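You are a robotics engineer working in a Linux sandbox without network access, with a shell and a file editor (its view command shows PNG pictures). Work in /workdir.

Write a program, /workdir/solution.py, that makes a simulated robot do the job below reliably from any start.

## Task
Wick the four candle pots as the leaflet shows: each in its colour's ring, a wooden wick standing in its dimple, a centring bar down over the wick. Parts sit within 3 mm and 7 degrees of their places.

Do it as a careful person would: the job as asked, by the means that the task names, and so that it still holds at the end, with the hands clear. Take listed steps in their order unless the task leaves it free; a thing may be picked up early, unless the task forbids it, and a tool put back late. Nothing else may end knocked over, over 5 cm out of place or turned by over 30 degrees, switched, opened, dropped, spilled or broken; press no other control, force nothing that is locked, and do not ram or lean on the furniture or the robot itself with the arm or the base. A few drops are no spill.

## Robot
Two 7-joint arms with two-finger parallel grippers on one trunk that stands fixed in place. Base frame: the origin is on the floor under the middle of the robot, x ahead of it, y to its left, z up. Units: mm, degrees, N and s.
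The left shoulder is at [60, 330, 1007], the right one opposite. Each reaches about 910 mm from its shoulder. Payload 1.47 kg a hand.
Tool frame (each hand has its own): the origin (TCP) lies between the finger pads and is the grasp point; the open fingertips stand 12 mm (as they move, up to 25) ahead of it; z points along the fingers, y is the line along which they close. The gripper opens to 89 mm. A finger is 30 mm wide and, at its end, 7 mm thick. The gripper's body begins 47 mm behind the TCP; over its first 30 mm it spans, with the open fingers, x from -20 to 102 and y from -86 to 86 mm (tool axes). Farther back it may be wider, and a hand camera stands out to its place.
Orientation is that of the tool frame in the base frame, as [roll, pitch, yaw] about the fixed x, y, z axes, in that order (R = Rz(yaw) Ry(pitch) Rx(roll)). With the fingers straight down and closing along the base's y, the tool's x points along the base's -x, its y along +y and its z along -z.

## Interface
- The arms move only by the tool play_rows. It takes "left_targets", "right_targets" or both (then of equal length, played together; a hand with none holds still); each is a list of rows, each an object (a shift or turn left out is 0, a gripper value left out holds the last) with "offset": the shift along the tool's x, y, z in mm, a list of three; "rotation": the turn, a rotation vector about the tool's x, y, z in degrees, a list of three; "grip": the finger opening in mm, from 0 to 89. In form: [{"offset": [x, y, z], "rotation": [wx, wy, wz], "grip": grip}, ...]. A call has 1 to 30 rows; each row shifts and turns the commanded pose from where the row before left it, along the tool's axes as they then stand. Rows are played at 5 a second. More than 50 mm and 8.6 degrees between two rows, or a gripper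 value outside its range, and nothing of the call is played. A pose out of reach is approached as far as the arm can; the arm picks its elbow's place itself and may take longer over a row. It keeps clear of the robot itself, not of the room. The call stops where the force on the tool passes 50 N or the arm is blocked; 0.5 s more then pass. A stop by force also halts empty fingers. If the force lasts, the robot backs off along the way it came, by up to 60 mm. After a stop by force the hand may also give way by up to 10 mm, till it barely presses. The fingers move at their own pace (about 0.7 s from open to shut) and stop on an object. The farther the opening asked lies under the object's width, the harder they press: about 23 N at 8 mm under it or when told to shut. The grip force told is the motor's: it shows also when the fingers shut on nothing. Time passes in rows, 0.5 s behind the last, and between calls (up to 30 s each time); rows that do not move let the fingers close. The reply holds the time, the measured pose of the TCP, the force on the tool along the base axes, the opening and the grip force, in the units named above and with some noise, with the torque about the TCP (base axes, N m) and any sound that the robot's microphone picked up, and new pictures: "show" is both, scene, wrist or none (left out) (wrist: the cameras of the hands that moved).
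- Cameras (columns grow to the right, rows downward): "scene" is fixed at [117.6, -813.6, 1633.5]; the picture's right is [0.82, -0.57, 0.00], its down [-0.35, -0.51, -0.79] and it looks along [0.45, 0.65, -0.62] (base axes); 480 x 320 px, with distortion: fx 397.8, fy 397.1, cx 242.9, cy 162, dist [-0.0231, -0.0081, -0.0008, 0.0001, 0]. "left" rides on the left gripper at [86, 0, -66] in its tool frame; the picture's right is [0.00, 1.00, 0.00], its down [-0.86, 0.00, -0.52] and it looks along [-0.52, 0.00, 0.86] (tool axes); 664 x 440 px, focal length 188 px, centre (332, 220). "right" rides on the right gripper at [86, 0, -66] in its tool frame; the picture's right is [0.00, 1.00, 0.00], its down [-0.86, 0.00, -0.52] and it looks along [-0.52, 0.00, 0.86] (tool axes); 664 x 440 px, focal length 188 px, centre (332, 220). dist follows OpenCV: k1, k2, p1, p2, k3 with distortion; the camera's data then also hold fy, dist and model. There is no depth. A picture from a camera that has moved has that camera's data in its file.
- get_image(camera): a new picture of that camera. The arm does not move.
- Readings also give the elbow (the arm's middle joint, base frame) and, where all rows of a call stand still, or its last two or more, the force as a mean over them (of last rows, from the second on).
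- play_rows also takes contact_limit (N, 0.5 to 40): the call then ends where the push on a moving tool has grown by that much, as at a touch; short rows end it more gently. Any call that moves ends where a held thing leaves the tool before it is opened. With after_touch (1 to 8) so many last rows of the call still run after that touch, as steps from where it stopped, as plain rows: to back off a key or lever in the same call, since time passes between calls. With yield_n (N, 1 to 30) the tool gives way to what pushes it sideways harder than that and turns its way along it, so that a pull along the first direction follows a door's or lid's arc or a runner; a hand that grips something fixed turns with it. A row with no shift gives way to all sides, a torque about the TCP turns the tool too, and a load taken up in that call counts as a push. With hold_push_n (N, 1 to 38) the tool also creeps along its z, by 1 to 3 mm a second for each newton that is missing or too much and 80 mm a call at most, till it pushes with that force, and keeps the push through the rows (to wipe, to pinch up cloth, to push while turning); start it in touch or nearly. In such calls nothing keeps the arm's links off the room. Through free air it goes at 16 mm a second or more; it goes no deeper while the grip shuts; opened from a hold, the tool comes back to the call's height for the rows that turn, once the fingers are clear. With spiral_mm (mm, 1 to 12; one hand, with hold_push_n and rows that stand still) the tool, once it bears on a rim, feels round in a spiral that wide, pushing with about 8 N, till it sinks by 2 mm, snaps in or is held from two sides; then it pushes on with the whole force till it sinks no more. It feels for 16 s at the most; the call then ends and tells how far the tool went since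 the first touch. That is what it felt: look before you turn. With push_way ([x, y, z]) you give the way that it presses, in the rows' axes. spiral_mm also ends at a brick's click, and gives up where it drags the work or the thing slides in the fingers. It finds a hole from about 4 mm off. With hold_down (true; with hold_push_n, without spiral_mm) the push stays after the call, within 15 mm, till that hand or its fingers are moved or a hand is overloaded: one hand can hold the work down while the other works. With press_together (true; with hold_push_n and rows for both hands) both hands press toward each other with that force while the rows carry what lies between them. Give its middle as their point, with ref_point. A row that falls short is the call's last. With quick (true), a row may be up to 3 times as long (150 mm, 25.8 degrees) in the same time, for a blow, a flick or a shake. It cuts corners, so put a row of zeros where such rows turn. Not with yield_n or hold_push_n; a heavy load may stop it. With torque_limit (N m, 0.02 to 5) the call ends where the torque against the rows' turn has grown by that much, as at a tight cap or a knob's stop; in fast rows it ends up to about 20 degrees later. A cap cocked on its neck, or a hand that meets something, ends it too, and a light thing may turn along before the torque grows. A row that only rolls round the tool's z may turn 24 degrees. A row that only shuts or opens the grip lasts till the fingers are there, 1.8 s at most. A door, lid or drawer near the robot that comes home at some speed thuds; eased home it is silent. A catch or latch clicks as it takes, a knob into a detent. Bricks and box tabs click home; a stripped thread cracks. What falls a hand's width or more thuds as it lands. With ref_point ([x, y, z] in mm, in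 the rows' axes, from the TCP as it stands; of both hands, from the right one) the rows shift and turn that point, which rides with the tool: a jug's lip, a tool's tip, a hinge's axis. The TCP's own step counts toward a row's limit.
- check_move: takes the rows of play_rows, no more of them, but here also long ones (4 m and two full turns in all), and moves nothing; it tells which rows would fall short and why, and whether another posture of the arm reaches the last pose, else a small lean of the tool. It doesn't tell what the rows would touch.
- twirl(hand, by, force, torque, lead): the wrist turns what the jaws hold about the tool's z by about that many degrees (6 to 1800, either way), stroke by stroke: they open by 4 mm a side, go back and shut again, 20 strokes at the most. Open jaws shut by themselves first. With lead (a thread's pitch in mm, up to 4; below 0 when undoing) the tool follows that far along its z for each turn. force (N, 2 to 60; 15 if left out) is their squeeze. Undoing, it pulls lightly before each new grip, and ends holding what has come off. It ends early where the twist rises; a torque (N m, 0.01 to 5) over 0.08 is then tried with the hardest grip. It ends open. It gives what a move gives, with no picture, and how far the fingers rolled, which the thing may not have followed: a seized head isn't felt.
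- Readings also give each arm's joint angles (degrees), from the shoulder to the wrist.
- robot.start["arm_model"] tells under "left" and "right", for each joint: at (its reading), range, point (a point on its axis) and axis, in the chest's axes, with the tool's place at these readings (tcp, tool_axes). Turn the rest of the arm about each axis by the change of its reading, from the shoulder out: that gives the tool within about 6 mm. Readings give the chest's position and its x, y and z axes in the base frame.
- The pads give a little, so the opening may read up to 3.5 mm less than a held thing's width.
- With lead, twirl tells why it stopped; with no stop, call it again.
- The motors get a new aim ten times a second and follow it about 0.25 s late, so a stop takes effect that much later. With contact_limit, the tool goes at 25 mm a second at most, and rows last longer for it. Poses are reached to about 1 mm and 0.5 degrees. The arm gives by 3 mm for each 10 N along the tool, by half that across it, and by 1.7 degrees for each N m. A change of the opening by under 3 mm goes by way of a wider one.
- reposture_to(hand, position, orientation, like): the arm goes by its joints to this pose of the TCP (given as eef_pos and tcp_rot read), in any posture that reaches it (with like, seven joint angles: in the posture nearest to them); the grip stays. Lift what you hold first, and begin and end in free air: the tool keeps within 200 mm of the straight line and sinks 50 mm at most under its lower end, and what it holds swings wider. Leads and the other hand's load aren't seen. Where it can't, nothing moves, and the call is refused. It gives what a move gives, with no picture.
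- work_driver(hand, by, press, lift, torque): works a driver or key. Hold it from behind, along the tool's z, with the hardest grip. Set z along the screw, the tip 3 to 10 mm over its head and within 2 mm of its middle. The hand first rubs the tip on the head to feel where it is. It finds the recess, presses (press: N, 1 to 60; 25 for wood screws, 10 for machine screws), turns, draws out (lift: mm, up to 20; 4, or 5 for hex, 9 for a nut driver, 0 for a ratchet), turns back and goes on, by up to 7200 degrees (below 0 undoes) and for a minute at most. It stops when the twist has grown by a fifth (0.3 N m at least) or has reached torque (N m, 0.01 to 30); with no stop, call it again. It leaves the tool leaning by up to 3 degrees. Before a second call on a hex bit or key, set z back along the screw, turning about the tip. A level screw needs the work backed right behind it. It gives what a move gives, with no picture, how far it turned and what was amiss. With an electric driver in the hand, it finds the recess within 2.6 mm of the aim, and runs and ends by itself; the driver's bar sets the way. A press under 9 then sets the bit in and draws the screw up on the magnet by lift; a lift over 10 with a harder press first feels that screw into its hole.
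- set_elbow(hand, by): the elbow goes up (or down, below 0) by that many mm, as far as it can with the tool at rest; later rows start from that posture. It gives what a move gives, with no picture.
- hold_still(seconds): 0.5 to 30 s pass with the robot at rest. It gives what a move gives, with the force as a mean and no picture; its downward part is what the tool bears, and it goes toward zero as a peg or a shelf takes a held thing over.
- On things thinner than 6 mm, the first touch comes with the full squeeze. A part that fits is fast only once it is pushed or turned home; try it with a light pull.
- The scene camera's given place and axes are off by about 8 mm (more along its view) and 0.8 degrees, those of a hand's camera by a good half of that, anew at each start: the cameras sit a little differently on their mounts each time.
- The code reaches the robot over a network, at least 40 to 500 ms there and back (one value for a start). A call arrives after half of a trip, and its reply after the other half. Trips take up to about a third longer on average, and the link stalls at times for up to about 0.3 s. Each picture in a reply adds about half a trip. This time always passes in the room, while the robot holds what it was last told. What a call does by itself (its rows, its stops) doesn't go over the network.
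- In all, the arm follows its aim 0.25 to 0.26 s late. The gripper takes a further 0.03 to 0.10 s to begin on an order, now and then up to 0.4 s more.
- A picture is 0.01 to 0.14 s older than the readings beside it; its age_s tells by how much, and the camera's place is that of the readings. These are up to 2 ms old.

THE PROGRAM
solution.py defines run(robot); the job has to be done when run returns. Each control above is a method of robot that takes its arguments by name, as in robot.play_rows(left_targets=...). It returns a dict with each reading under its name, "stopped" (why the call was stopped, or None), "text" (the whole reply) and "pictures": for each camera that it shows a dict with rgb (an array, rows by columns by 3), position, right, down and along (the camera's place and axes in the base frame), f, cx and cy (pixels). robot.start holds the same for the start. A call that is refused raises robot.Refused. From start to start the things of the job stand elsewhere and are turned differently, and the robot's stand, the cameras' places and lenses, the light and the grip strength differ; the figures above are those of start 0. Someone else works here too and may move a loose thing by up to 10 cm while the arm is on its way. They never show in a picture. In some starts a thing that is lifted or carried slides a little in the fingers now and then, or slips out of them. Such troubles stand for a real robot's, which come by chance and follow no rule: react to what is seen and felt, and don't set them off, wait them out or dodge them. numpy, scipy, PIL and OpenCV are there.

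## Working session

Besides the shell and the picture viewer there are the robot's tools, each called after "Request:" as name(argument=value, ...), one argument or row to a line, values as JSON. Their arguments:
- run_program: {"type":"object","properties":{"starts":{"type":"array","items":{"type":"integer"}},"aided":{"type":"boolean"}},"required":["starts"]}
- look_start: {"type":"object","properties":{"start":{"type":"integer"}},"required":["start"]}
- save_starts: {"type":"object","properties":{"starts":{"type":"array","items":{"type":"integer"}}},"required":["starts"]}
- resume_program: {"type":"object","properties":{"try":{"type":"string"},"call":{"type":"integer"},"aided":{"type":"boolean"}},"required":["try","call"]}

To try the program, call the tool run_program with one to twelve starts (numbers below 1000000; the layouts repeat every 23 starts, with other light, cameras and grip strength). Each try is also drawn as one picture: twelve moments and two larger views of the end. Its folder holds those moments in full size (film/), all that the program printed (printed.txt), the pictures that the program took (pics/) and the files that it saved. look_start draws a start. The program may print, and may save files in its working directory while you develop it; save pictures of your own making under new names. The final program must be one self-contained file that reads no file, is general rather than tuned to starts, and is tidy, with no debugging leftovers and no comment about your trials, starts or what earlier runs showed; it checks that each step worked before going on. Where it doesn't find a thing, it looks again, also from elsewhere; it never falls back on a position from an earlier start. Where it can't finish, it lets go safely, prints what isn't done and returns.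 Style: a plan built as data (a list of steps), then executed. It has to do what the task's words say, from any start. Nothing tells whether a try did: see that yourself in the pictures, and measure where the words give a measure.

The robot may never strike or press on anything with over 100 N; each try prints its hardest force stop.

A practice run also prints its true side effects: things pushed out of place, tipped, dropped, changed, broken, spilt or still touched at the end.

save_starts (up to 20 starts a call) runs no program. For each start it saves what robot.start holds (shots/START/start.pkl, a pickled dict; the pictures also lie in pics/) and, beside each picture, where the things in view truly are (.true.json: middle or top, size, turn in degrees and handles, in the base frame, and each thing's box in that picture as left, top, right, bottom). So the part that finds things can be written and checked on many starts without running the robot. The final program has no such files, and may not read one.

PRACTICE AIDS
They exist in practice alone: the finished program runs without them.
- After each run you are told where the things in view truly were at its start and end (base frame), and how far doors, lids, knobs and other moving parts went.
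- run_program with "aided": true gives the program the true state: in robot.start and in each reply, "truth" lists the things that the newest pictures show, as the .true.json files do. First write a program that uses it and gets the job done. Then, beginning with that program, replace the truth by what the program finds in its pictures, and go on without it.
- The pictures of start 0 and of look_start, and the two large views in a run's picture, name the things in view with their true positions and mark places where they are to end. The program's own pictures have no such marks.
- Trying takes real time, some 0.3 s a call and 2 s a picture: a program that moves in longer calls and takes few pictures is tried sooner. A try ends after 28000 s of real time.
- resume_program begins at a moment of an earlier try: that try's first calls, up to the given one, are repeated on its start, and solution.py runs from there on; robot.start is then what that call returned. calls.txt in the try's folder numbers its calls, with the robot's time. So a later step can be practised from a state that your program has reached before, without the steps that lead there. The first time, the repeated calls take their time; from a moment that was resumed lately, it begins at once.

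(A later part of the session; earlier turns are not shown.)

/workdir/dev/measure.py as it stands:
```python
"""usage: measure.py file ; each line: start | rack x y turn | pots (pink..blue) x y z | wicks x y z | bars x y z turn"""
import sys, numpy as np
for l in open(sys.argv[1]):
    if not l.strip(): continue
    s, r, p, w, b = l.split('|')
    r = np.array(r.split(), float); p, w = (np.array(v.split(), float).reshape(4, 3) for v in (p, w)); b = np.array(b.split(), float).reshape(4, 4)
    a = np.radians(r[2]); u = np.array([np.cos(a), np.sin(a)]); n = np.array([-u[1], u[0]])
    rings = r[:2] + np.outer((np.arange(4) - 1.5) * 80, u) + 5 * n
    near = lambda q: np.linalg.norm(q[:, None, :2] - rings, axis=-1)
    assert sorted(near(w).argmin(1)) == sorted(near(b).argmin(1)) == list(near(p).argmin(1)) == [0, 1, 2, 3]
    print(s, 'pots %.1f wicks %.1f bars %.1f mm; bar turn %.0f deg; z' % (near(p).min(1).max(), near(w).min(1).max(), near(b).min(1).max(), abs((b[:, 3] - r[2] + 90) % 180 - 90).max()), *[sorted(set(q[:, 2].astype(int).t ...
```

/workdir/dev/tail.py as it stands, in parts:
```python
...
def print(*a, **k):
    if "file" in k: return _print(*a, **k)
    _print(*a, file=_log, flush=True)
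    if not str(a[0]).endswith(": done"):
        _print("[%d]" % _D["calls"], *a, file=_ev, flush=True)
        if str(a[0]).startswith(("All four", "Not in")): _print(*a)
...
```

Request:
run_program(
  starts=[47,48,49,50,51,52,53,54,55,56,57,58],
  aided=false,
)

```text
start 47: the program ran to its end; ended at 573 s after 424 calls; force stops 0; side effects: none; picture: runs/021_start47/film.png
truly, at the start (base frame, mm): pouring rack middle [693.0, -153.0, 920.0], turned -101.0 degrees; pink candle pot middle [717.0, -405.0, 935.0], turned -86.0 degrees; wooden wick middle [565.0, -16.0, 946.0], turned -113.0 degrees; centring bar middle [540.0, 48.0, 917.0], turned -14.0 degrees; yellow candle pot middle [590.0, -508.0, 935.0], turned -109.0 degrees; wooden wick middle [583.0, -92.0, 946.0], turned -89.0 degrees; centring bar middle [553.0, 180.0, 917.0], turned 23.0 degrees; green candle pot middle [735.0, -535.0, 935.0], turned -80.0 degrees; wooden wick middle [576.0, -146.0, 946.0], turned -73.0 degrees; centring bar middle [708.0, 90.0, 917.0], turned -5.0 degrees; blue candle pot middle [575.0, -399.0, 935.0], turned -123.0 degrees; wooden wick middle [569.0, -256.0, 946.0], turned -102.0 degrees; centring bar middle [547.0, 129.0, 917.0], turned -1.0 degrees
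truly, at the end (base frame, mm): pouring rack middle [693.0, -153.0, 920.0], turned -101.0 degrees; pink candle pot middle [721.0, -35.0, 947.0], turned -87.0 degrees; wooden wick middle [675.0, -271.0, 963.0], turned -114.0 degrees; centring bar middle [706.0, -114.0, 974.0], turned 79.0 degrees; yellow candle pot middle [706.0, -114.0, 947.0], turned -110.0 degrees; wooden wick middle [722.0, -36.0, 963.0], turned -90.0 degrees; centring bar middle [676.0, -271.0, 974.0], turned -104.0 degrees; green candle pot middle [690.0, -193.0, 947.0], turned -79.0 degrees; wooden wick middle [707.0, -114.0, 963.0], turned -70.0 degrees; centring bar middle [721.0, -35.0, 974.0], turned 79.0 degrees; blue candle pot middle [675.0, -271.0, 947.0], turned -124.0 degrees; wooden wick middle [690.0, -193.0, 963.0], turned -101.0 degrees; centring bar middle [691.0, -194.0, 974.0], turned 79.0 degrees
truly, parts that move: top wax counter drawer slides from 0 (shut) to 475 (open) mm: 0 at the start, 0 to 0 on the way, 0 at the end
survey: done
seat pot pink: done
seat pot yellow: done
seat pot green: done
seat pot blue: done
seat wick pink: done
seat wick yellow: done
seat wick green: done
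seat wick blue: done
seat bar pink: done
  the bar is not where it was
seat bar yellow: done
seat bar green: done
seat bar blue: done
inspect: done
withdraw: done
All four pots are wicked.

start 48: the program ran to its end; ended at 672 s after 398 calls; force stops 0; side effects: none; picture: runs/021_start48/film.png
truly, at the start (base frame, mm): pouring rack middle [672.0, -162.0, 920.0], turned -87.0 degrees; pink candle pot middle [718.0, -388.0, 935.0], turned -88.0 degrees; wooden wick middle [525.0, -89.0, 946.0], turned -75.0 degrees; centring bar middle [577.0, 54.0, 917.0], turned 34.0 degrees; yellow candle pot middle [575.0, -503.0, 935.0], turned -89.0 degrees; wooden wick middle [512.0, -152.0, 946.0], turned -87.0 degrees; centring bar middle [540.0, 173.0, 917.0], turned -12.0 degrees; green candle pot middle [684.0, -536.0, 935.0], turned -90.0 degrees; wooden wick middle [573.0, -105.0, 946.0], turned -110.0 degrees; centring bar middle [677.0, 73.0, 917.0], turned -17.0 degrees; blue candle pot middle [586.0, -405.0, 935.0], turned -99.0 degrees; wooden wick middle [530.0, -218.0, 946.0], turned -85.0 degrees; centring bar middle [667.0, 172.0, 917.0], turned -9.0 degrees
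truly, at the end (base frame, mm): pouring rack middle [672.0, -162.0, 920.0], turned -87.0 degrees; pink candle pot middle [670.0, -42.0, 947.0], turned -88.0 degrees; wooden wick middle [673.0, -122.0, 963.0], turned -71.0 degrees; centring bar middle [674.0, -121.0, 974.0], turned 94.0 degrees; yellow candle pot middle [674.0, -122.0, 947.0], turned -70.0 degrees; wooden wick middle [682.0, -283.0, 963.0], turned -88.0 degrees; centring bar middle [683.0, -282.0, 974.0], turned 93.0 degrees; green candle pot middle [679.0, -202.0, 947.0], turned -69.0 degrees; wooden wick middle [670.0, -42.0, 963.0], turned -111.0 degrees; centring bar middle [671.0, -42.0, 974.0], turned 93.0 degrees; blue candle pot middle [683.0, -282.0, 947.0], turned -79.0 degrees; wooden wick middle [678.0, -203.0, 963.0], turned -86.0 degrees; centring bar middle [679.0, -203.0, 974.0], turned 93.0 degrees
truly, parts that move: top wax counter drawer slides from 0 (shut) to 475 (open) mm: 0 at the start, 0 to 0 on the way, 0 at the end
survey: done
seat pot pink: done
seat pot yellow: done
seat pot green: done
seat pot blue: done
seat wick pink: done
seat wick yellow: done
seat wick green: done
seat wick blue: done
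seat bar pink: done
seat bar yellow: done
seat bar green: done
seat bar blue: done
inspect: done
withdraw: done
All four pots are wicked.

start 49: the program ran to its end; ended at 545 s after 392 calls; force stops 0; side effects: none; picture: runs/021_start49/film.png
truly, at the start (base frame, mm): pouring rack middle [698.0, -140.0, 920.0], turned -85.0 degrees; pink candle pot middle [721.0, -412.0, 935.0], turned -80.0 degrees; wooden wick middle [535.0, -13.0, 946.0], turned -111.0 degrees; centring bar middle [547.0, 48.0, 917.0], turned 15.0 degrees; yellow candle pot middle [539.0, -514.0, 935.0], turned -74.0 degrees; wooden wick middle [602.0, -75.0, 946.0], turned -74.0 degrees; centring bar middle [635.0, 196.0, 917.0], turned -7.0 degrees; green candle pot middle [654.0, -502.0, 935.0], turned -76.0 degrees; wooden wick middle [542.0, -109.0, 946.0], turned -78.0 degrees; centring bar middle [727.0, 78.0, 917.0], turned 0.0 degrees; blue candle pot middle [539.0, -282.0, 935.0], turned -95.0 degrees; wooden wick middle [591.0, -185.0, 946.0], turned -62.0 degrees; centring bar middle [596.0, 130.0, 917.0], turned 22.0 degrees
truly, at the end (base frame, mm): pouring rack middle [698.0, -140.0, 920.0], turned -85.0 degrees; pink candle pot middle [692.0, -19.0, 947.0], turned -79.0 degrees; wooden wick middle [713.0, -259.0, 963.0], turned -111.0 degrees; centring bar middle [699.0, -99.0, 974.0], turned 95.0 degrees; yellow candle pot middle [699.0, -99.0, 947.0], turned -54.0 degrees; wooden wick middle [691.0, -19.0, 963.0], turned -74.0 degrees; centring bar middle [714.0, -259.0, 974.0], turned 96.0 degrees; green candle pot middle [707.0, -180.0, 947.0], turned -56.0 degrees; wooden wick middle [707.0, -180.0, 963.0], turned -79.0 degrees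; centring bar middle [692.0, -20.0, 974.0], turned 95.0 degrees; blue candle pot middle [714.0, -259.0, 947.0], turned -64.0 degrees; wooden wick middle [699.0, -99.0, 963.0], turned -62.0 degrees; centring bar middle [707.0, -181.0, 974.0], turned 95.0 degrees
truly, parts that move: top wax counter drawer slides from 0 (shut) to 475 (open) mm: 0 at the start, 0 to 0 on the way, 0 at the end
survey: done
seat pot pink: done
seat pot yellow: done
seat pot green: done
seat pot blue: done
seat wick pink: done
seat wick yellow: done
seat wick green: done
seat wick blue: done
seat bar pink: done
seat bar yellow: done
seat bar green: done
seat bar blue: done
inspect: done
withdraw: done
All four pots are wicked.

start 50: the program ran to its end; ended at 717 s after 469 calls; force stops 0; side effects: none; picture: runs/021_start50/film.png
truly, at the start (base frame, mm): pouring rack middle [663.0, -158.0, 920.0], turned -85.0 degrees; pink candle pot middle [776.0, -397.0, 935.0], turned -115.0 degrees; wooden wick middle [521.0, -79.0, 946.0], turned -124.0 degrees; centring bar middle [571.0, 70.0, 917.0], turned 9.0 degrees; yellow candle pot middle [615.0, -517.0, 935.0], turned -115.0 degrees; wooden wick middle [569.0, -57.0, 946.0], turned -104.0 degrees; centring bar middle [600.0, 192.0, 917.0], turned -8.0 degrees; green candle pot middle [706.0, -490.0, 935.0], turned -69.0 degrees; wooden wick middle [561.0, -150.0, 946.0], turned -86.0 degrees; centring bar middle [670.0, 82.0, 917.0], turned -18.0 degrees; blue candle pot middle [562.0, -415.0, 935.0], turned -91.0 degrees; wooden wick middle [562.0, -239.0, 946.0], turned -109.0 degrees; centring bar middle [769.0, 62.0, 917.0], turned -32.0 degrees
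truly, at the end (base frame, mm): pouring rack middle [663.0, -158.0, 920.0], turned -85.0 degrees; pink candle pot middle [659.0, -37.0, 947.0], turned -106.0 degrees; wooden wick middle [677.0, -278.0, 963.0], turned -124.0 degrees; centring bar middle [671.0, -199.0, 974.0], turned 94.0 degrees; yellow candle pot middle [664.0, -118.0, 947.0], turned -107.0 degrees; wooden wick middle [659.0, -37.0, 963.0], turned -104.0 degrees; centring bar middle [677.0, -278.0, 974.0], turned 95.0 degrees; green candle pot middle [671.0, -198.0, 947.0], turned -49.0 degrees; wooden wick middle [664.0, -118.0, 963.0], turned -92.0 degrees; centring bar middle [660.0, -38.0, 974.0], turned 94.0 degrees; blue candle pot middle [677.0, -278.0, 947.0], turned -71.0 degrees; wooden wick middle [671.0, -199.0, 963.0], turned -108.0 degrees; centring bar middle [665.0, -118.0, 974.0], turned -85.0 degrees
truly, parts that move: top wax counter drawer slides from 0 (shut) to 475 (open) mm: 0 at the start, 0 to 0 on the way, 0 at the end
survey: done
seat pot pink: done
seat pot yellow: done
seat pot green: done
seat pot blue: done
seat wick pink: done
seat wick yellow: done
seat wick green: done
seat wick blue: done
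seat bar pink: done
seat bar yellow: done
  the bar slid in the fingers as it was lifted
seat bar green: done
seat bar blue: done
inspect: done
withdraw: done
All four pots are wicked.

start 51: the program ran to its end; ended at 694 s after 370 calls; force stops 0; side effects: none; picture: runs/021_start51/film.png
truly, at the start (base frame, mm): pouring rack middle [710.0, -152.0, 920.0], turned -78.0 degrees; pink candle pot middle [765.0, -382.0, 935.0], turned -96.0 degrees; wooden wick middle [530.0, -31.0, 946.0], turned -117.0 degrees; centring bar middle [554.0, 49.0, 917.0], turned -21.0 degrees; yellow candle pot middle [626.0, -476.0, 935.0], turned -81.0 degrees; wooden wick middle [596.0, -46.0, 946.0], turned -114.0 degrees; centring bar middle [542.0, 150.0, 917.0], turned -6.0 degrees; green candle pot middle [734.0, -486.0, 935.0], turned -60.0 degrees; wooden wick middle [525.0, -150.0, 946.0], turned -58.0 degrees; centring bar middle [678.0, 67.0, 917.0], turned -10.0 degrees; blue candle pot middle [538.0, -409.0, 935.0], turned -73.0 degrees; wooden wick middle [595.0, -131.0, 946.0], turned -72.0 degrees; centring bar middle [654.0, 141.0, 917.0], turned 16.0 degrees
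truly, at the end (base frame, mm): pouring rack middle [710.0, -152.0, 920.0], turned -78.0 degrees; pink candle pot middle [689.0, -34.0, 947.0], turned -96.0 degrees; wooden wick middle [739.0, -269.0, 963.0], turned -119.0 degrees; centring bar middle [706.0, -111.0, 974.0], turned 102.0 degrees; yellow candle pot middle [706.0, -112.0, 947.0], turned -62.0 degrees; wooden wick middle [689.0, -34.0, 963.0], turned -114.0 degrees; centring bar middle [738.0, -269.0, 974.0], turned -78.0 degrees; green candle pot middle [723.0, -190.0, 947.0], turned -20.0 degrees; wooden wick middle [722.0, -190.0, 963.0], turned -59.0 degrees; centring bar middle [690.0, -35.0, 974.0], turned 102.0 degrees; blue candle pot middle [740.0, -269.0, 947.0], turned -53.0 degrees; wooden wick middle [706.0, -112.0, 963.0], turned -70.0 degrees; centring bar middle [723.0, -190.0, 974.0], turned -78.0 degrees
truly, parts that move: top wax counter drawer slides from 0 (shut) to 475 (open) mm: 0 at the start, 0 to 0 on the way, 0 at the end
survey: done
seat pot pink: done
seat pot yellow: done
seat pot green: done
seat pot blue: done
seat wick pink: done
seat wick yellow: done
seat wick green: done
seat wick blue: done
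seat bar pink: done
seat bar yellow: done
seat bar green: done
seat bar blue: done
inspect: done
withdraw: done
All four pots are wicked.

start 52: the program ran to its end; ended at 525 s after 383 calls; force stops 0; side effects: none; picture: runs/021_start52/film.png
truly, at the start (base frame, mm): pouring rack middle [697.0, -151.0, 920.0], turned -76.0 degrees; pink candle pot middle [762.0, -389.0, 935.0], turned -68.0 degrees; wooden wick middle [520.0, -23.0, 946.0], turned -95.0 degrees; centring bar middle [551.0, 57.0, 917.0], turned -14.0 degrees; yellow candle pot middle [560.0, -513.0, 935.0], turned -68.0 degrees; wooden wick middle [561.0, -72.0, 946.0], turned -118.0 degrees; centring bar middle [588.0, 170.0, 917.0], turned -3.0 degrees; green candle pot middle [687.0, -512.0, 935.0], turned -75.0 degrees; wooden wick middle [525.0, -119.0, 946.0], turned -87.0 degrees; centring bar middle [664.0, 77.0, 917.0], turned 26.0 degrees; blue candle pot middle [559.0, -402.0, 935.0], turned -80.0 degrees; wooden wick middle [536.0, -257.0, 946.0], turned -108.0 degrees; centring bar middle [666.0, 131.0, 917.0], turned 0.0 degrees
truly, at the end (base frame, mm): pouring rack middle [697.0, -151.0, 920.0], turned -76.0 degrees; pink candle pot middle [672.0, -34.0, 947.0], turned -69.0 degrees; wooden wick middle [730.0, -266.0, 963.0], turned -96.0 degrees; centring bar middle [692.0, -112.0, 974.0], turned 104.0 degrees; yellow candle pot middle [692.0, -112.0, 947.0], turned -29.0 degrees; wooden wick middle [672.0, -34.0, 963.0], turned -121.0 degrees; centring bar middle [730.0, -267.0, 974.0], turned -76.0 degrees; green candle pot middle [711.0, -189.0, 947.0], turned -35.0 degrees; wooden wick middle [692.0, -112.0, 963.0], turned -95.0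 degrees; centring bar middle [672.0, -35.0, 974.0], turned 104.0 degrees; blue candle pot middle [731.0, -267.0, 947.0], turned -40.0 degrees; wooden wick middle [711.0, -190.0, 963.0], turned -107.0 degrees; centring bar middle [711.0, -189.0, 974.0], turned -76.0 degrees
truly, parts that move: top wax counter drawer slides from 0 (shut) to 475 (open) mm: 0 at the start, 0 to 0 on the way, 0 at the end
survey: done
seat pot pink: done
seat pot yellow: done
seat pot green: done
seat pot blue: done
seat wick pink: done
seat wick yellow: done
seat wick green: done
seat wick blue: done
seat bar pink: done
seat bar yellow: done
seat bar green: done
seat bar blue: done
inspect: done
withdraw: done
All four pots are wicked.

start 53: the program ran to its end; ended at 541 s after 380 calls; force stops 0; side effects: none; picture: runs/021_start53/film.png
truly, at the start (base frame, mm): pouring rack middle [721.0, -154.0, 920.0], turned -63.0 degrees; pink candle pot middle [753.0, -404.0, 935.0], turned -81.0 degrees; wooden wick middle [565.0, -28.0, 946.0], turned -80.0 degrees; centring bar middle [555.0, 50.0, 917.0], turned 6.0 degrees; yellow candle pot middle [618.0, -499.0, 935.0], turned -79.0 degrees; wooden wick middle [569.0, -80.0, 946.0], turned -78.0 degrees; centring bar middle [635.0, 195.0, 917.0], turned 24.0 degrees; green candle pot middle [698.0, -521.0, 935.0], turned -82.0 degrees; wooden wick middle [525.0, -211.0, 946.0], turned -100.0 degrees; centring bar middle [670.0, 58.0, 917.0], turned 10.0 degrees; blue candle pot middle [628.0, -407.0, 935.0], turned -81.0 degrees; wooden wick middle [542.0, -255.0, 946.0], turned -86.0 degrees; centring bar middle [578.0, 116.0, 917.0], turned 20.0 degrees
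truly, at the end (base frame, mm): pouring rack middle [721.0, -154.0, 920.0], turned -63.0 degrees; pink candle pot middle [671.0, -45.0, 947.0], turned -81.0 degrees; wooden wick middle [670.0, -45.0, 963.0], turned -80.0 degrees; centring bar middle [707.0, -116.0, 974.0], turned -62.0 degrees; yellow candle pot middle [708.0, -116.0, 947.0], turned -99.0 degrees; wooden wick middle [707.0, -116.0, 963.0], turned -79.0 degrees; centring bar middle [780.0, -259.0, 974.0], turned -63.0 degrees; green candle pot middle [744.0, -188.0, 947.0], turned -103.0 degrees; wooden wick middle [780.0, -259.0, 963.0], turned -100.0 degrees; centring bar middle [671.0, -45.0, 974.0], turned -63.0 degrees; blue candle pot middle [780.0, -259.0, 947.0], turned -101.0 degrees; wooden wick middle [744.0, -188.0, 963.0], turned -87.0 degrees; centring bar middle [744.0, -187.0, 974.0], turned -63.0 degrees
truly, parts that move: top wax counter drawer slides from 0 (shut) to 475 (open) mm: 0 at the start, 0 to 0 on the way, 0 at the end
survey: done
seat pot pink: done
seat pot yellow: done
seat pot green: done
seat pot blue: done
seat wick pink: done
seat wick yellow: done
seat wick green: done
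seat wick blue: done
seat bar pink: done
seat bar yellow: done
seat bar green: done
seat bar blue: done
inspect: done
withdraw: done
All four pots are wicked.

start 54: the program ran to its end; ended at 505 s after 381 calls; force stops 0; side effects: none; picture: runs/021_start54/film.png
truly, at the start (base frame, mm): pouring rack middle [649.0, -132.0, 920.0], turned -90.0 degrees; pink candle pot middle [755.0, -307.0, 935.0], turned -71.0 degrees; wooden wick middle [545.0, -19.0, 946.0], turned -88.0 degrees; centring bar middle [545.0, 25.0, 917.0], turned -1.0 degrees; yellow candle pot middle [580.0, -503.0, 935.0], turned -98.0 degrees; wooden wick middle [534.0, -80.0, 946.0], turned -125.0 degrees; centring bar middle [667.0, 182.0, 917.0], turned 0.0 degrees; green candle pot middle [688.0, -521.0, 935.0], turned -66.0 degrees; wooden wick middle [536.0, -154.0, 946.0], turned -83.0 degrees; centring bar middle [668.0, 89.0, 917.0], turned 7.0 degrees; blue candle pot middle [682.0, -407.0, 935.0], turned -74.0 degrees; wooden wick middle [539.0, -218.0, 946.0], turned -69.0 degrees; centring bar middle [556.0, 158.0, 917.0], turned 9.0 degrees
truly, at the end (base frame, mm): pouring rack middle [649.0, -132.0, 920.0], turned -90.0 degrees; pink candle pot middle [653.0, -11.0, 947.0], turned -70.0 degrees; wooden wick middle [653.0, -11.0, 963.0], turned -88.0 degrees; centring bar middle [655.0, -92.0, 974.0], turned 91.0 degrees; yellow candle pot middle [654.0, -92.0, 947.0], turned -108.0 degrees; wooden wick middle [655.0, -92.0, 963.0], turned -125.0 degrees; centring bar middle [654.0, -251.0, 974.0], turned -90.0 degrees; green candle pot middle [654.0, -172.0, 947.0], turned -56.0 degrees; wooden wick middle [654.0, -173.0, 963.0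], turned -84.0 degrees; centring bar middle [653.0, -10.0, 974.0], turned 91.0 degrees; blue candle pot middle [654.0, -251.0, 947.0], turned -63.0 degrees; wooden wick middle [654.0, -251.0, 963.0], turned -68.0 degrees; centring bar middle [655.0, -172.0, 974.0], turned 91.0 degrees
truly, parts that move: top wax counter drawer slides from 0 (shut) to 475 (open) mm: 0 at the start, 0 to 0 on the way, 0 at the end
survey: done
seat pot pink: done
seat pot yellow: done
seat pot green: done
seat pot blue: done
seat wick pink: done
seat wick yellow: done
seat wick green: done
seat wick blue: done
seat bar pink: done
seat bar yellow: done
seat bar green: done
seat bar blue: done
inspect: done
withdraw: done
All four pots are wicked.

start 55: the program ran to its end; ended at 487 s after 372 calls; force stops 0; side effects: none; picture: runs/021_start55/film.png
truly, at the start (base frame, mm): pouring rack middle [682.0, -174.0, 920.0], turned -86.0 degrees; pink candle pot middle [694.0, -398.0, 935.0], turned -109.0 degrees; wooden wick middle [575.0, 18.0, 946.0], turned -62.0 degrees; centring bar middle [564.0, 76.0, 917.0], turned -22.0 degrees; yellow candle pot middle [616.0, -532.0, 935.0], turned -72.0 degrees; wooden wick middle [517.0, -98.0, 946.0], turned -82.0 degrees; centring bar middle [568.0, 153.0, 917.0], turned 26.0 degrees; green candle pot middle [709.0, -531.0, 935.0], turned -97.0 degrees; wooden wick middle [536.0, -142.0, 946.0], turned -99.0 degrees; centring bar middle [694.0, 80.0, 917.0], turned -2.0 degrees; blue candle pot middle [584.0, -424.0, 935.0], turned -116.0 degrees; wooden wick middle [558.0, -230.0, 946.0], turned -96.0 degrees; centring bar middle [708.0, 40.0, 917.0], turned 1.0 degrees
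truly, at the end (base frame, mm): pouring rack middle [682.0, -174.0, 920.0], turned -86.0 degrees; pink candle pot middle [677.0, -53.0, 947.0], turned -109.0 degrees; wooden wick middle [677.0, -53.0, 963.0], turned -62.0 degrees; centring bar middle [691.0, -213.0, 974.0], turned 94.0 degrees; yellow candle pot middle [684.0, -134.0, 947.0], turned -52.0 degrees; wooden wick middle [696.0, -294.0, 963.0], turned -82.0 degrees; centring bar middle [696.0, -294.0, 974.0], turned 94.0 degrees; green candle pot middle [690.0, -213.0, 947.0], turned -77.0 degrees; wooden wick middle [684.0, -135.0, 963.0], turned -99.0 degrees; centring bar middle [683.0, -134.0, 974.0], turned 94.0 degrees; blue candle pot middle [696.0, -294.0, 947.0], turned -95.0 degrees; wooden wick middle [690.0, -213.0, 963.0], turned -96.0 degrees; centring bar middle [677.0, -54.0, 974.0], turned 95.0 degrees
truly, parts that move: top wax counter drawer slides from 0 (shut) to 475 (open) mm: 0 at the start, 0 to 0 on the way, 0 at the end
survey: done
seat pot pink: done
seat pot yellow: done
seat pot green: done
seat pot blue: done
seat wick pink: done
seat wick yellow: done
seat wick green: done
seat wick blue: done
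seat bar pink: done
seat bar yellow: done
seat bar green: done
seat bar blue: done
inspect: done
withdraw: done
All four pots are wicked.

start 56: the program ran to its end; ended at 590 s after 379 calls; force stops 0; side effects: none; picture: runs/021_start56/film.png
truly, at the start (base frame, mm): pouring rack middle [697.0, -167.0, 920.0], turned -106.0 degrees; pink candle pot middle [705.0, -399.0, 935.0], turned -71.0 degrees; wooden wick middle [569.0, -48.0, 946.0], turned -86.0 degrees; centring bar middle [560.0, 70.0, 917.0], turned 8.0 degrees; yellow candle pot middle [616.0, -484.0, 935.0], turned -103.0 degrees; wooden wick middle [551.0, -112.0, 946.0], turned -80.0 degrees; centring bar middle [607.0, 195.0, 917.0], turned -21.0 degrees; green candle pot middle [734.0, -531.0, 935.0], turned -103.0 degrees; wooden wick middle [552.0, -175.0, 946.0], turned -81.0 degrees; centring bar middle [716.0, 82.0, 917.0], turned -10.0 degrees; blue candle pot middle [547.0, -321.0, 935.0], turned -119.0 degrees; wooden wick middle [574.0, -246.0, 946.0], turned -94.0 degrees; centring bar middle [606.0, 120.0, 917.0], turned -15.0 degrees
truly, at the end (base frame, mm): pouring rack middle [697.0, -167.0, 920.0], turned -106.0 degrees; pink candle pot middle [736.0, -54.0, 947.0], turned -71.0 degrees; centring bar middle [712.0, -131.0, 974.0], turned 74.0 degrees; yellow candle pot middle [713.0, -131.0, 947.0], turned -103.0 degrees; wooden wick middle [712.0, -132.0, 963.0], turned -80.0 degrees; centring bar middle [667.0, -283.0, 974.0], turned 74.0 degrees; green candle pot middle [691.0, -206.0, 947.0], turned -102.0 degrees; wooden wick middle [667.0, -284.0, 963.0], turned -81.0 degrees; centring bar middle [735.0, -53.0, 974.0], turned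 74.0 degrees; blue candle pot middle [667.0, -283.0, 947.0], turned -118.0 degrees; wooden wick middle [690.0, -206.0, 963.0], turned -94.0 degrees; centring bar middle [691.0, -205.0, 974.0], turned 74.0 degrees
truly, parts that move: top wax counter drawer slides from 0 (shut) to 475 (open) mm: 0 at the start, 0 to 0 on the way, 0 at the end
survey: done
seat pot pink: done
seat pot yellow: done
seat pot green: done
seat pot blue: done
seat wick pink: done
seat wick yellow: done
seat wick green: done
seat wick blue: done
seat bar pink: done
seat bar yellow: done
seat bar green: done
seat bar blue: done
inspect: done
withdraw: done
All four pots are wicked.

start 57: the program ran to its end; ended at 770 s after 458 calls; force stops 0; side effects: none; picture: runs/021_start57/film.png
truly, at the start (base frame, mm): pouring rack middle [683.0, -143.0, 920.0], turned -84.0 degrees; pink candle pot middle [776.0, -403.0, 935.0], turned -93.0 degrees; wooden wick middle [523.0, -46.0, 946.0], turned -103.0 degrees; centring bar middle [554.0, 25.0, 917.0], turned -4.0 degrees; yellow candle pot middle [693.0, -382.0, 935.0], turned -82.0 degrees; wooden wick middle [522.0, -200.0, 946.0], turned -87.0 degrees; centring bar middle [545.0, 131.0, 917.0], turned 27.0 degrees; green candle pot middle [705.0, -537.0, 935.0], turned -102.0 degrees; wooden wick middle [589.0, -106.0, 946.0], turned -73.0 degrees; centring bar middle [715.0, 80.0, 917.0], turned -24.0 degrees; blue candle pot middle [573.0, -397.0, 935.0], turned -110.0 degrees; wooden wick middle [576.0, -239.0, 946.0], turned -124.0 degrees; centring bar middle [657.0, 168.0, 917.0], turned 1.0 degrees
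truly, at the end (base frame, mm): pouring rack middle [683.0, -143.0, 920.0], turned -84.0 degrees; pink candle pot middle [675.0, -23.0, 947.0], turned -52.0 degrees; wooden wick middle [683.0, -103.0, 963.0], turned -98.0 degrees; centring bar middle [683.0, -102.0, 974.0], turned 96.0 degrees; yellow candle pot middle [683.0, -103.0, 947.0], turned -62.0 degrees; wooden wick middle [699.0, -261.0, 963.0], turned -99.0 degrees; centring bar middle [691.0, -182.0, 974.0], turned -84.0 degrees; green candle pot middle [691.0, -183.0, 947.0], turned -82.0 degrees; wooden wick middle [675.0, -23.0, 963.0], turned -70.0 degrees; centring bar middle [676.0, -23.0, 974.0], turned 97.0 degrees; blue candle pot middle [700.0, -261.0, 947.0], turned -95.0 degrees; wooden wick middle [691.0, -182.0, 963.0], turned -124.0 degrees; centring bar middle [700.0, -262.0, 974.0], turned 96.0 degrees
truly, parts that move: top wax counter drawer slides from 0 (shut) to 475 (open) mm: 0 at the start, 0 to 0 on the way, 0 at the end
survey: done
seat pot pink: done
seat pot yellow: done
seat pot green: done
  the blue pot slipped out of the fingers
  the blue pot slipped out of the fingers
seat pot blue: done
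seat wick pink: done
seat wick yellow: done
seat wick green: done
seat wick blue: done
seat bar pink: done
seat bar yellow: done
seat bar green: done
seat bar blue: done
inspect: done
withdraw: done
All four pots are wicked.

start 58: the program ran to its end; ended at 577 s after 421 calls; force stops 0; side effects: none; picture: runs/021_start58/film.png
truly, at the start (base frame, mm): pouring rack middle [699.0, -164.0, 920.0], turned -76.0 degrees; pink candle pot middle [699.0, -395.0, 935.0], turned -121.0 degrees; wooden wick middle [580.0, 25.0, 946.0], turned -63.0 degrees; centring bar middle [563.0, 88.0, 917.0], turned 2.0 degrees; yellow candle pot middle [623.0, -518.0, 935.0], turned -93.0 degrees; wooden wick middle [539.0, -49.0, 946.0], turned -77.0 degrees; centring bar middle [654.0, 197.0, 917.0], turned -19.0 degrees; green candle pot middle [720.0, -524.0, 935.0], turned -76.0 degrees; wooden wick middle [578.0, -156.0, 946.0], turned -83.0 degrees; centring bar middle [778.0, 72.0, 917.0], turned 7.0 degrees; blue candle pot middle [564.0, -385.0, 935.0], turned -79.0 degrees; wooden wick middle [570.0, -207.0, 946.0], turned -104.0 degrees; centring bar middle [619.0, 137.0, 917.0], turned -1.0 degrees
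truly, at the end (base frame, mm): pouring rack middle [699.0, -164.0, 920.0], turned -76.0 degrees; pink candle pot middle [674.0, -46.0, 947.0], turned -120.0 degrees; wooden wick middle [673.0, -47.0, 963.0], turned -64.0 degrees; centring bar middle [694.0, -124.0, 974.0], turned 104.0 degrees; yellow candle pot middle [695.0, -124.0, 947.0], turned -122.0 degrees; wooden wick middle [734.0, -279.0, 963.0], turned -76.0 degrees; centring bar middle [735.0, -279.0, 974.0], turned 104.0 degrees; green candle pot middle [714.0, -201.0, 947.0], turned -36.0 degrees; wooden wick middle [695.0, -125.0, 963.0], turned -84.0 degrees; centring bar middle [673.0, -47.0, 974.0], turned 104.0 degrees; blue candle pot middle [734.0, -279.0, 947.0], turned -59.0 degrees; wooden wick middle [714.0, -201.0, 963.0], turned -103.0 degrees; centring bar middle [714.0, -201.0, 974.0], turned -75.0 degrees
truly, parts that move: top wax counter drawer slides from 0 (shut) to 475 (open) mm: 0 at the start, 0 to 0 on the way, 0 at the end
survey: done
seat pot pink: done
seat pot yellow: done
seat pot green: done
seat pot blue: done
seat wick pink: done
seat wick yellow: done
seat wick green: done
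seat wick blue: done
seat bar pink: done
seat bar yellow: done
seat bar green: done
seat bar blue: done
inspect: done
withdraw: done
All four pots are wicked.
```

```bash
cd /workdir && cat > dev/d.txt <<'EOF'
47|693 -153 -101|721 -35 947 706 -114 947 690 -193 947 675 -271 947|675 -271 963 722 -36 963 707 -114 963 690 -193 963|706 -114 974 79 676 -271 974 -104 721 -35 974 79 691 -194 974 79
48|672 -162 -87|670 -42 947 674 -122 947 679 -202 947 683 -282 947|673 -122 963 682 -283 963 670 -42 963 678 -203 963|674 -121 974 94 683 -282 974 93 671 -42 974 93 679 -203 974 93
49|698 -140 -85|692 -19 947 699 -99 947 707 -180 947 714 -259 947|713 -259 963 691 -19 963 707 -180 963 699 -99 963|699 -99 974 95 714 -259 974 96 692 -20 974 95 707 -181 974 95
50|663 -158 -85|659 -37 947 664 -118 947 671 -198 947 677 -278 947|677 -278 963 659 -37 963 664 -118 963 671 -199 963|671 -199 974 94 677 -278 974 95 660 -38 974 94 665 -118 974 -85
51|710 -152 -78|689 -34 947 706 -112 947 723 -190 947 740 -269 947|739 -269 963 689 -34 963 722 -190 963 706 -112 963|706 -111 974 102 738 -269 974 -78 690 -35 974 102 723 -190 974 -78
52|697 -151 -76|672 -34 947 692 -112 947 711 -189 947 731 -267 947|730 -266 963 672 -34 963 692 -112 963 711 -190 963|692 -112 974 104 730 -267 974 -76 672 -35 974 104 711 -189 974 -76
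53|721 -154 -63|671 -45 947 708 -116 947 744 -188 947 780 -259 947|670 -45 963 707 -116 963 780 -259 963 744 -188 963|707 -116 974 -62 780 -259 974 -63 671 -45 974 -63 744 -187 974 -63
54|649 -132 -90|653 -11 947 654 -92 947 654 -172 947 654 -251 947|653 -11 963 655 -92 963 654 -173 963 654 -251 963|655 -92 974 91 654 -251 974 -90 653 -10 974 91 655 -172 974 91
55|682 -174 -86|677 -53 947 684 -134 947 690 -213 947 696 -294 947|677 -53 963 696 -294 963 684 -135 963 690 -213 963|691 -213 974 94 696 -294 974 94 683 -134 974 94 677 -54 974 95
57|683 -143 -84|675 -23 947 683 -103 947 691 -183 947 700 -261 947|683 -103 963 699 -261 963 675 -23 963 691 -182 963|683 -102 974 96 691 -182 974 -84 676 -23 974 97 700 -262 974 96
58|699 -164 -76|674 -46 947 695 -124 947 714 -201 947 734 -279 947|673 -47 963 734 -279 963 695 -125 963 714 -201 963|694 -124 974 104 735 -279 974 104 673 -47 974 104 714 -201 974 -75
EOF
python dev/measure.py dev/d.txt
python - <<'EOF'
import numpy as np, glob, cv2
a=np.radians(-106); u=np.array([np.cos(a),np.sin(a)]); rings=np.array([697,-167])+np.outer((np.arange(4)-1.5)*80,u)+5*np.array([-u[1],u[0]])
for n,q in dict(pots=[(736,-54),(713,-131),(691,-206),(667,-283)],wicks=[(712,-132),(667,-284),(690,-206)],bars=[(712,-131),(667,-283),(735,-53),(691,-205)]).items():
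    print(56,n,np.linalg.norm(np.array(q)[:,None]-rings,axis=-1).min(1).round(1))
F=sorted(glob.glob('runs/021_start56/pics/*right.png')); print(len(F),F[-8:])
ims=[cv2.resize(cv2.imread(f)[40:300,150:510],None,fx=1.7,fy=1.7,interpolation=cv2.INTER_CUBIC) for f in (F[-8],F[-7],F[-6],F[-5])]
cv2.imwrite('dev/e56.png',np.vstack([np.hstack(ims[:2]),np.hstack(ims[2:])]))
EOF
```

```text
47 pots 1.2 wicks 1.6 bars 1.2 mm; bar turn 3 deg; z [947] [963] [974]
48 pots 0.9 wicks 1.9 bars 1.3 mm; bar turn 1 deg; z [947] [963] [974]
49 pots 1.1 wicks 1.8 bars 1.7 mm; bar turn 1 deg; z [947] [963] [974]
50 pots 1.8 wicks 1.8 bars 2.5 mm; bar turn 1 deg; z [947] [963] [974]
51 pots 1.0 wicks 1.2 bars 2.0 mm; bar turn 0 deg; z [947] [963] [974]
52 pots 1.0 wicks 1.5 bars 1.8 mm; bar turn 0 deg; z [947] [963] [974]
53 pots 0.7 wicks 1.0 bars 0.5 mm; bar turn 1 deg; z [947] [963] [974]
54 pots 1.4 wicks 1.4 bars 2.2 mm; bar turn 1 deg; z [947] [963] [974]
55 pots 1.9 wicks 1.9 bars 1.6 mm; bar turn 1 deg; z [947] [963] [974]
57 pots 1.4 wicks 1.7 bars 1.2 mm; bar turn 1 deg; z [947] [963] [974]
58 pots 1.1 wicks 1.9 bars 2.1 mm; bar turn 1 deg; z [947] [963] [974]
56 pots [1.5 1.1 0.9 1.9]
56 wicks [2.2 1.8 1.1]
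56 bars [1.4 1.9 0.1 1.8]
90 ['runs/021_start56/pics/407_right.png', 'runs/021_start56/pics/409_right.png', 'runs/021_start56/pics/411_right.png', 'runs/021_start56/pics/413_right.png', 'runs/021_start56/pics/415_right.png', 'runs/021_start56/pics/417_right.png', 'runs/021_start56/pics/419_right.png', 'runs/021_start56/pics/422_right.png']
```

View /workdir/dev/e56.png

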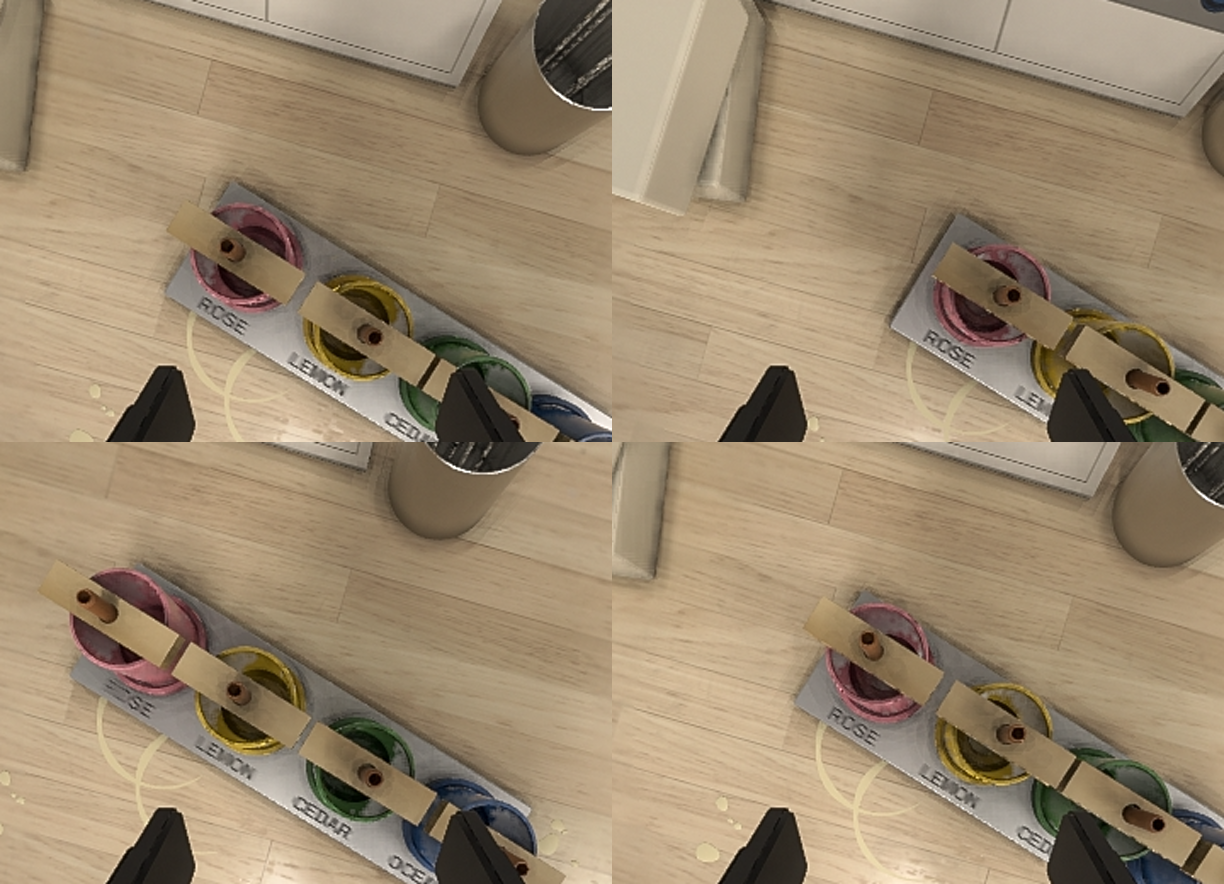

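```bash
cd /workdir && cmp solution.py runs/021_start58/solution.py && echo "solution.py is the file that ran on 47-58"
```

```text
solution.py is the file that ran on 47-58
```

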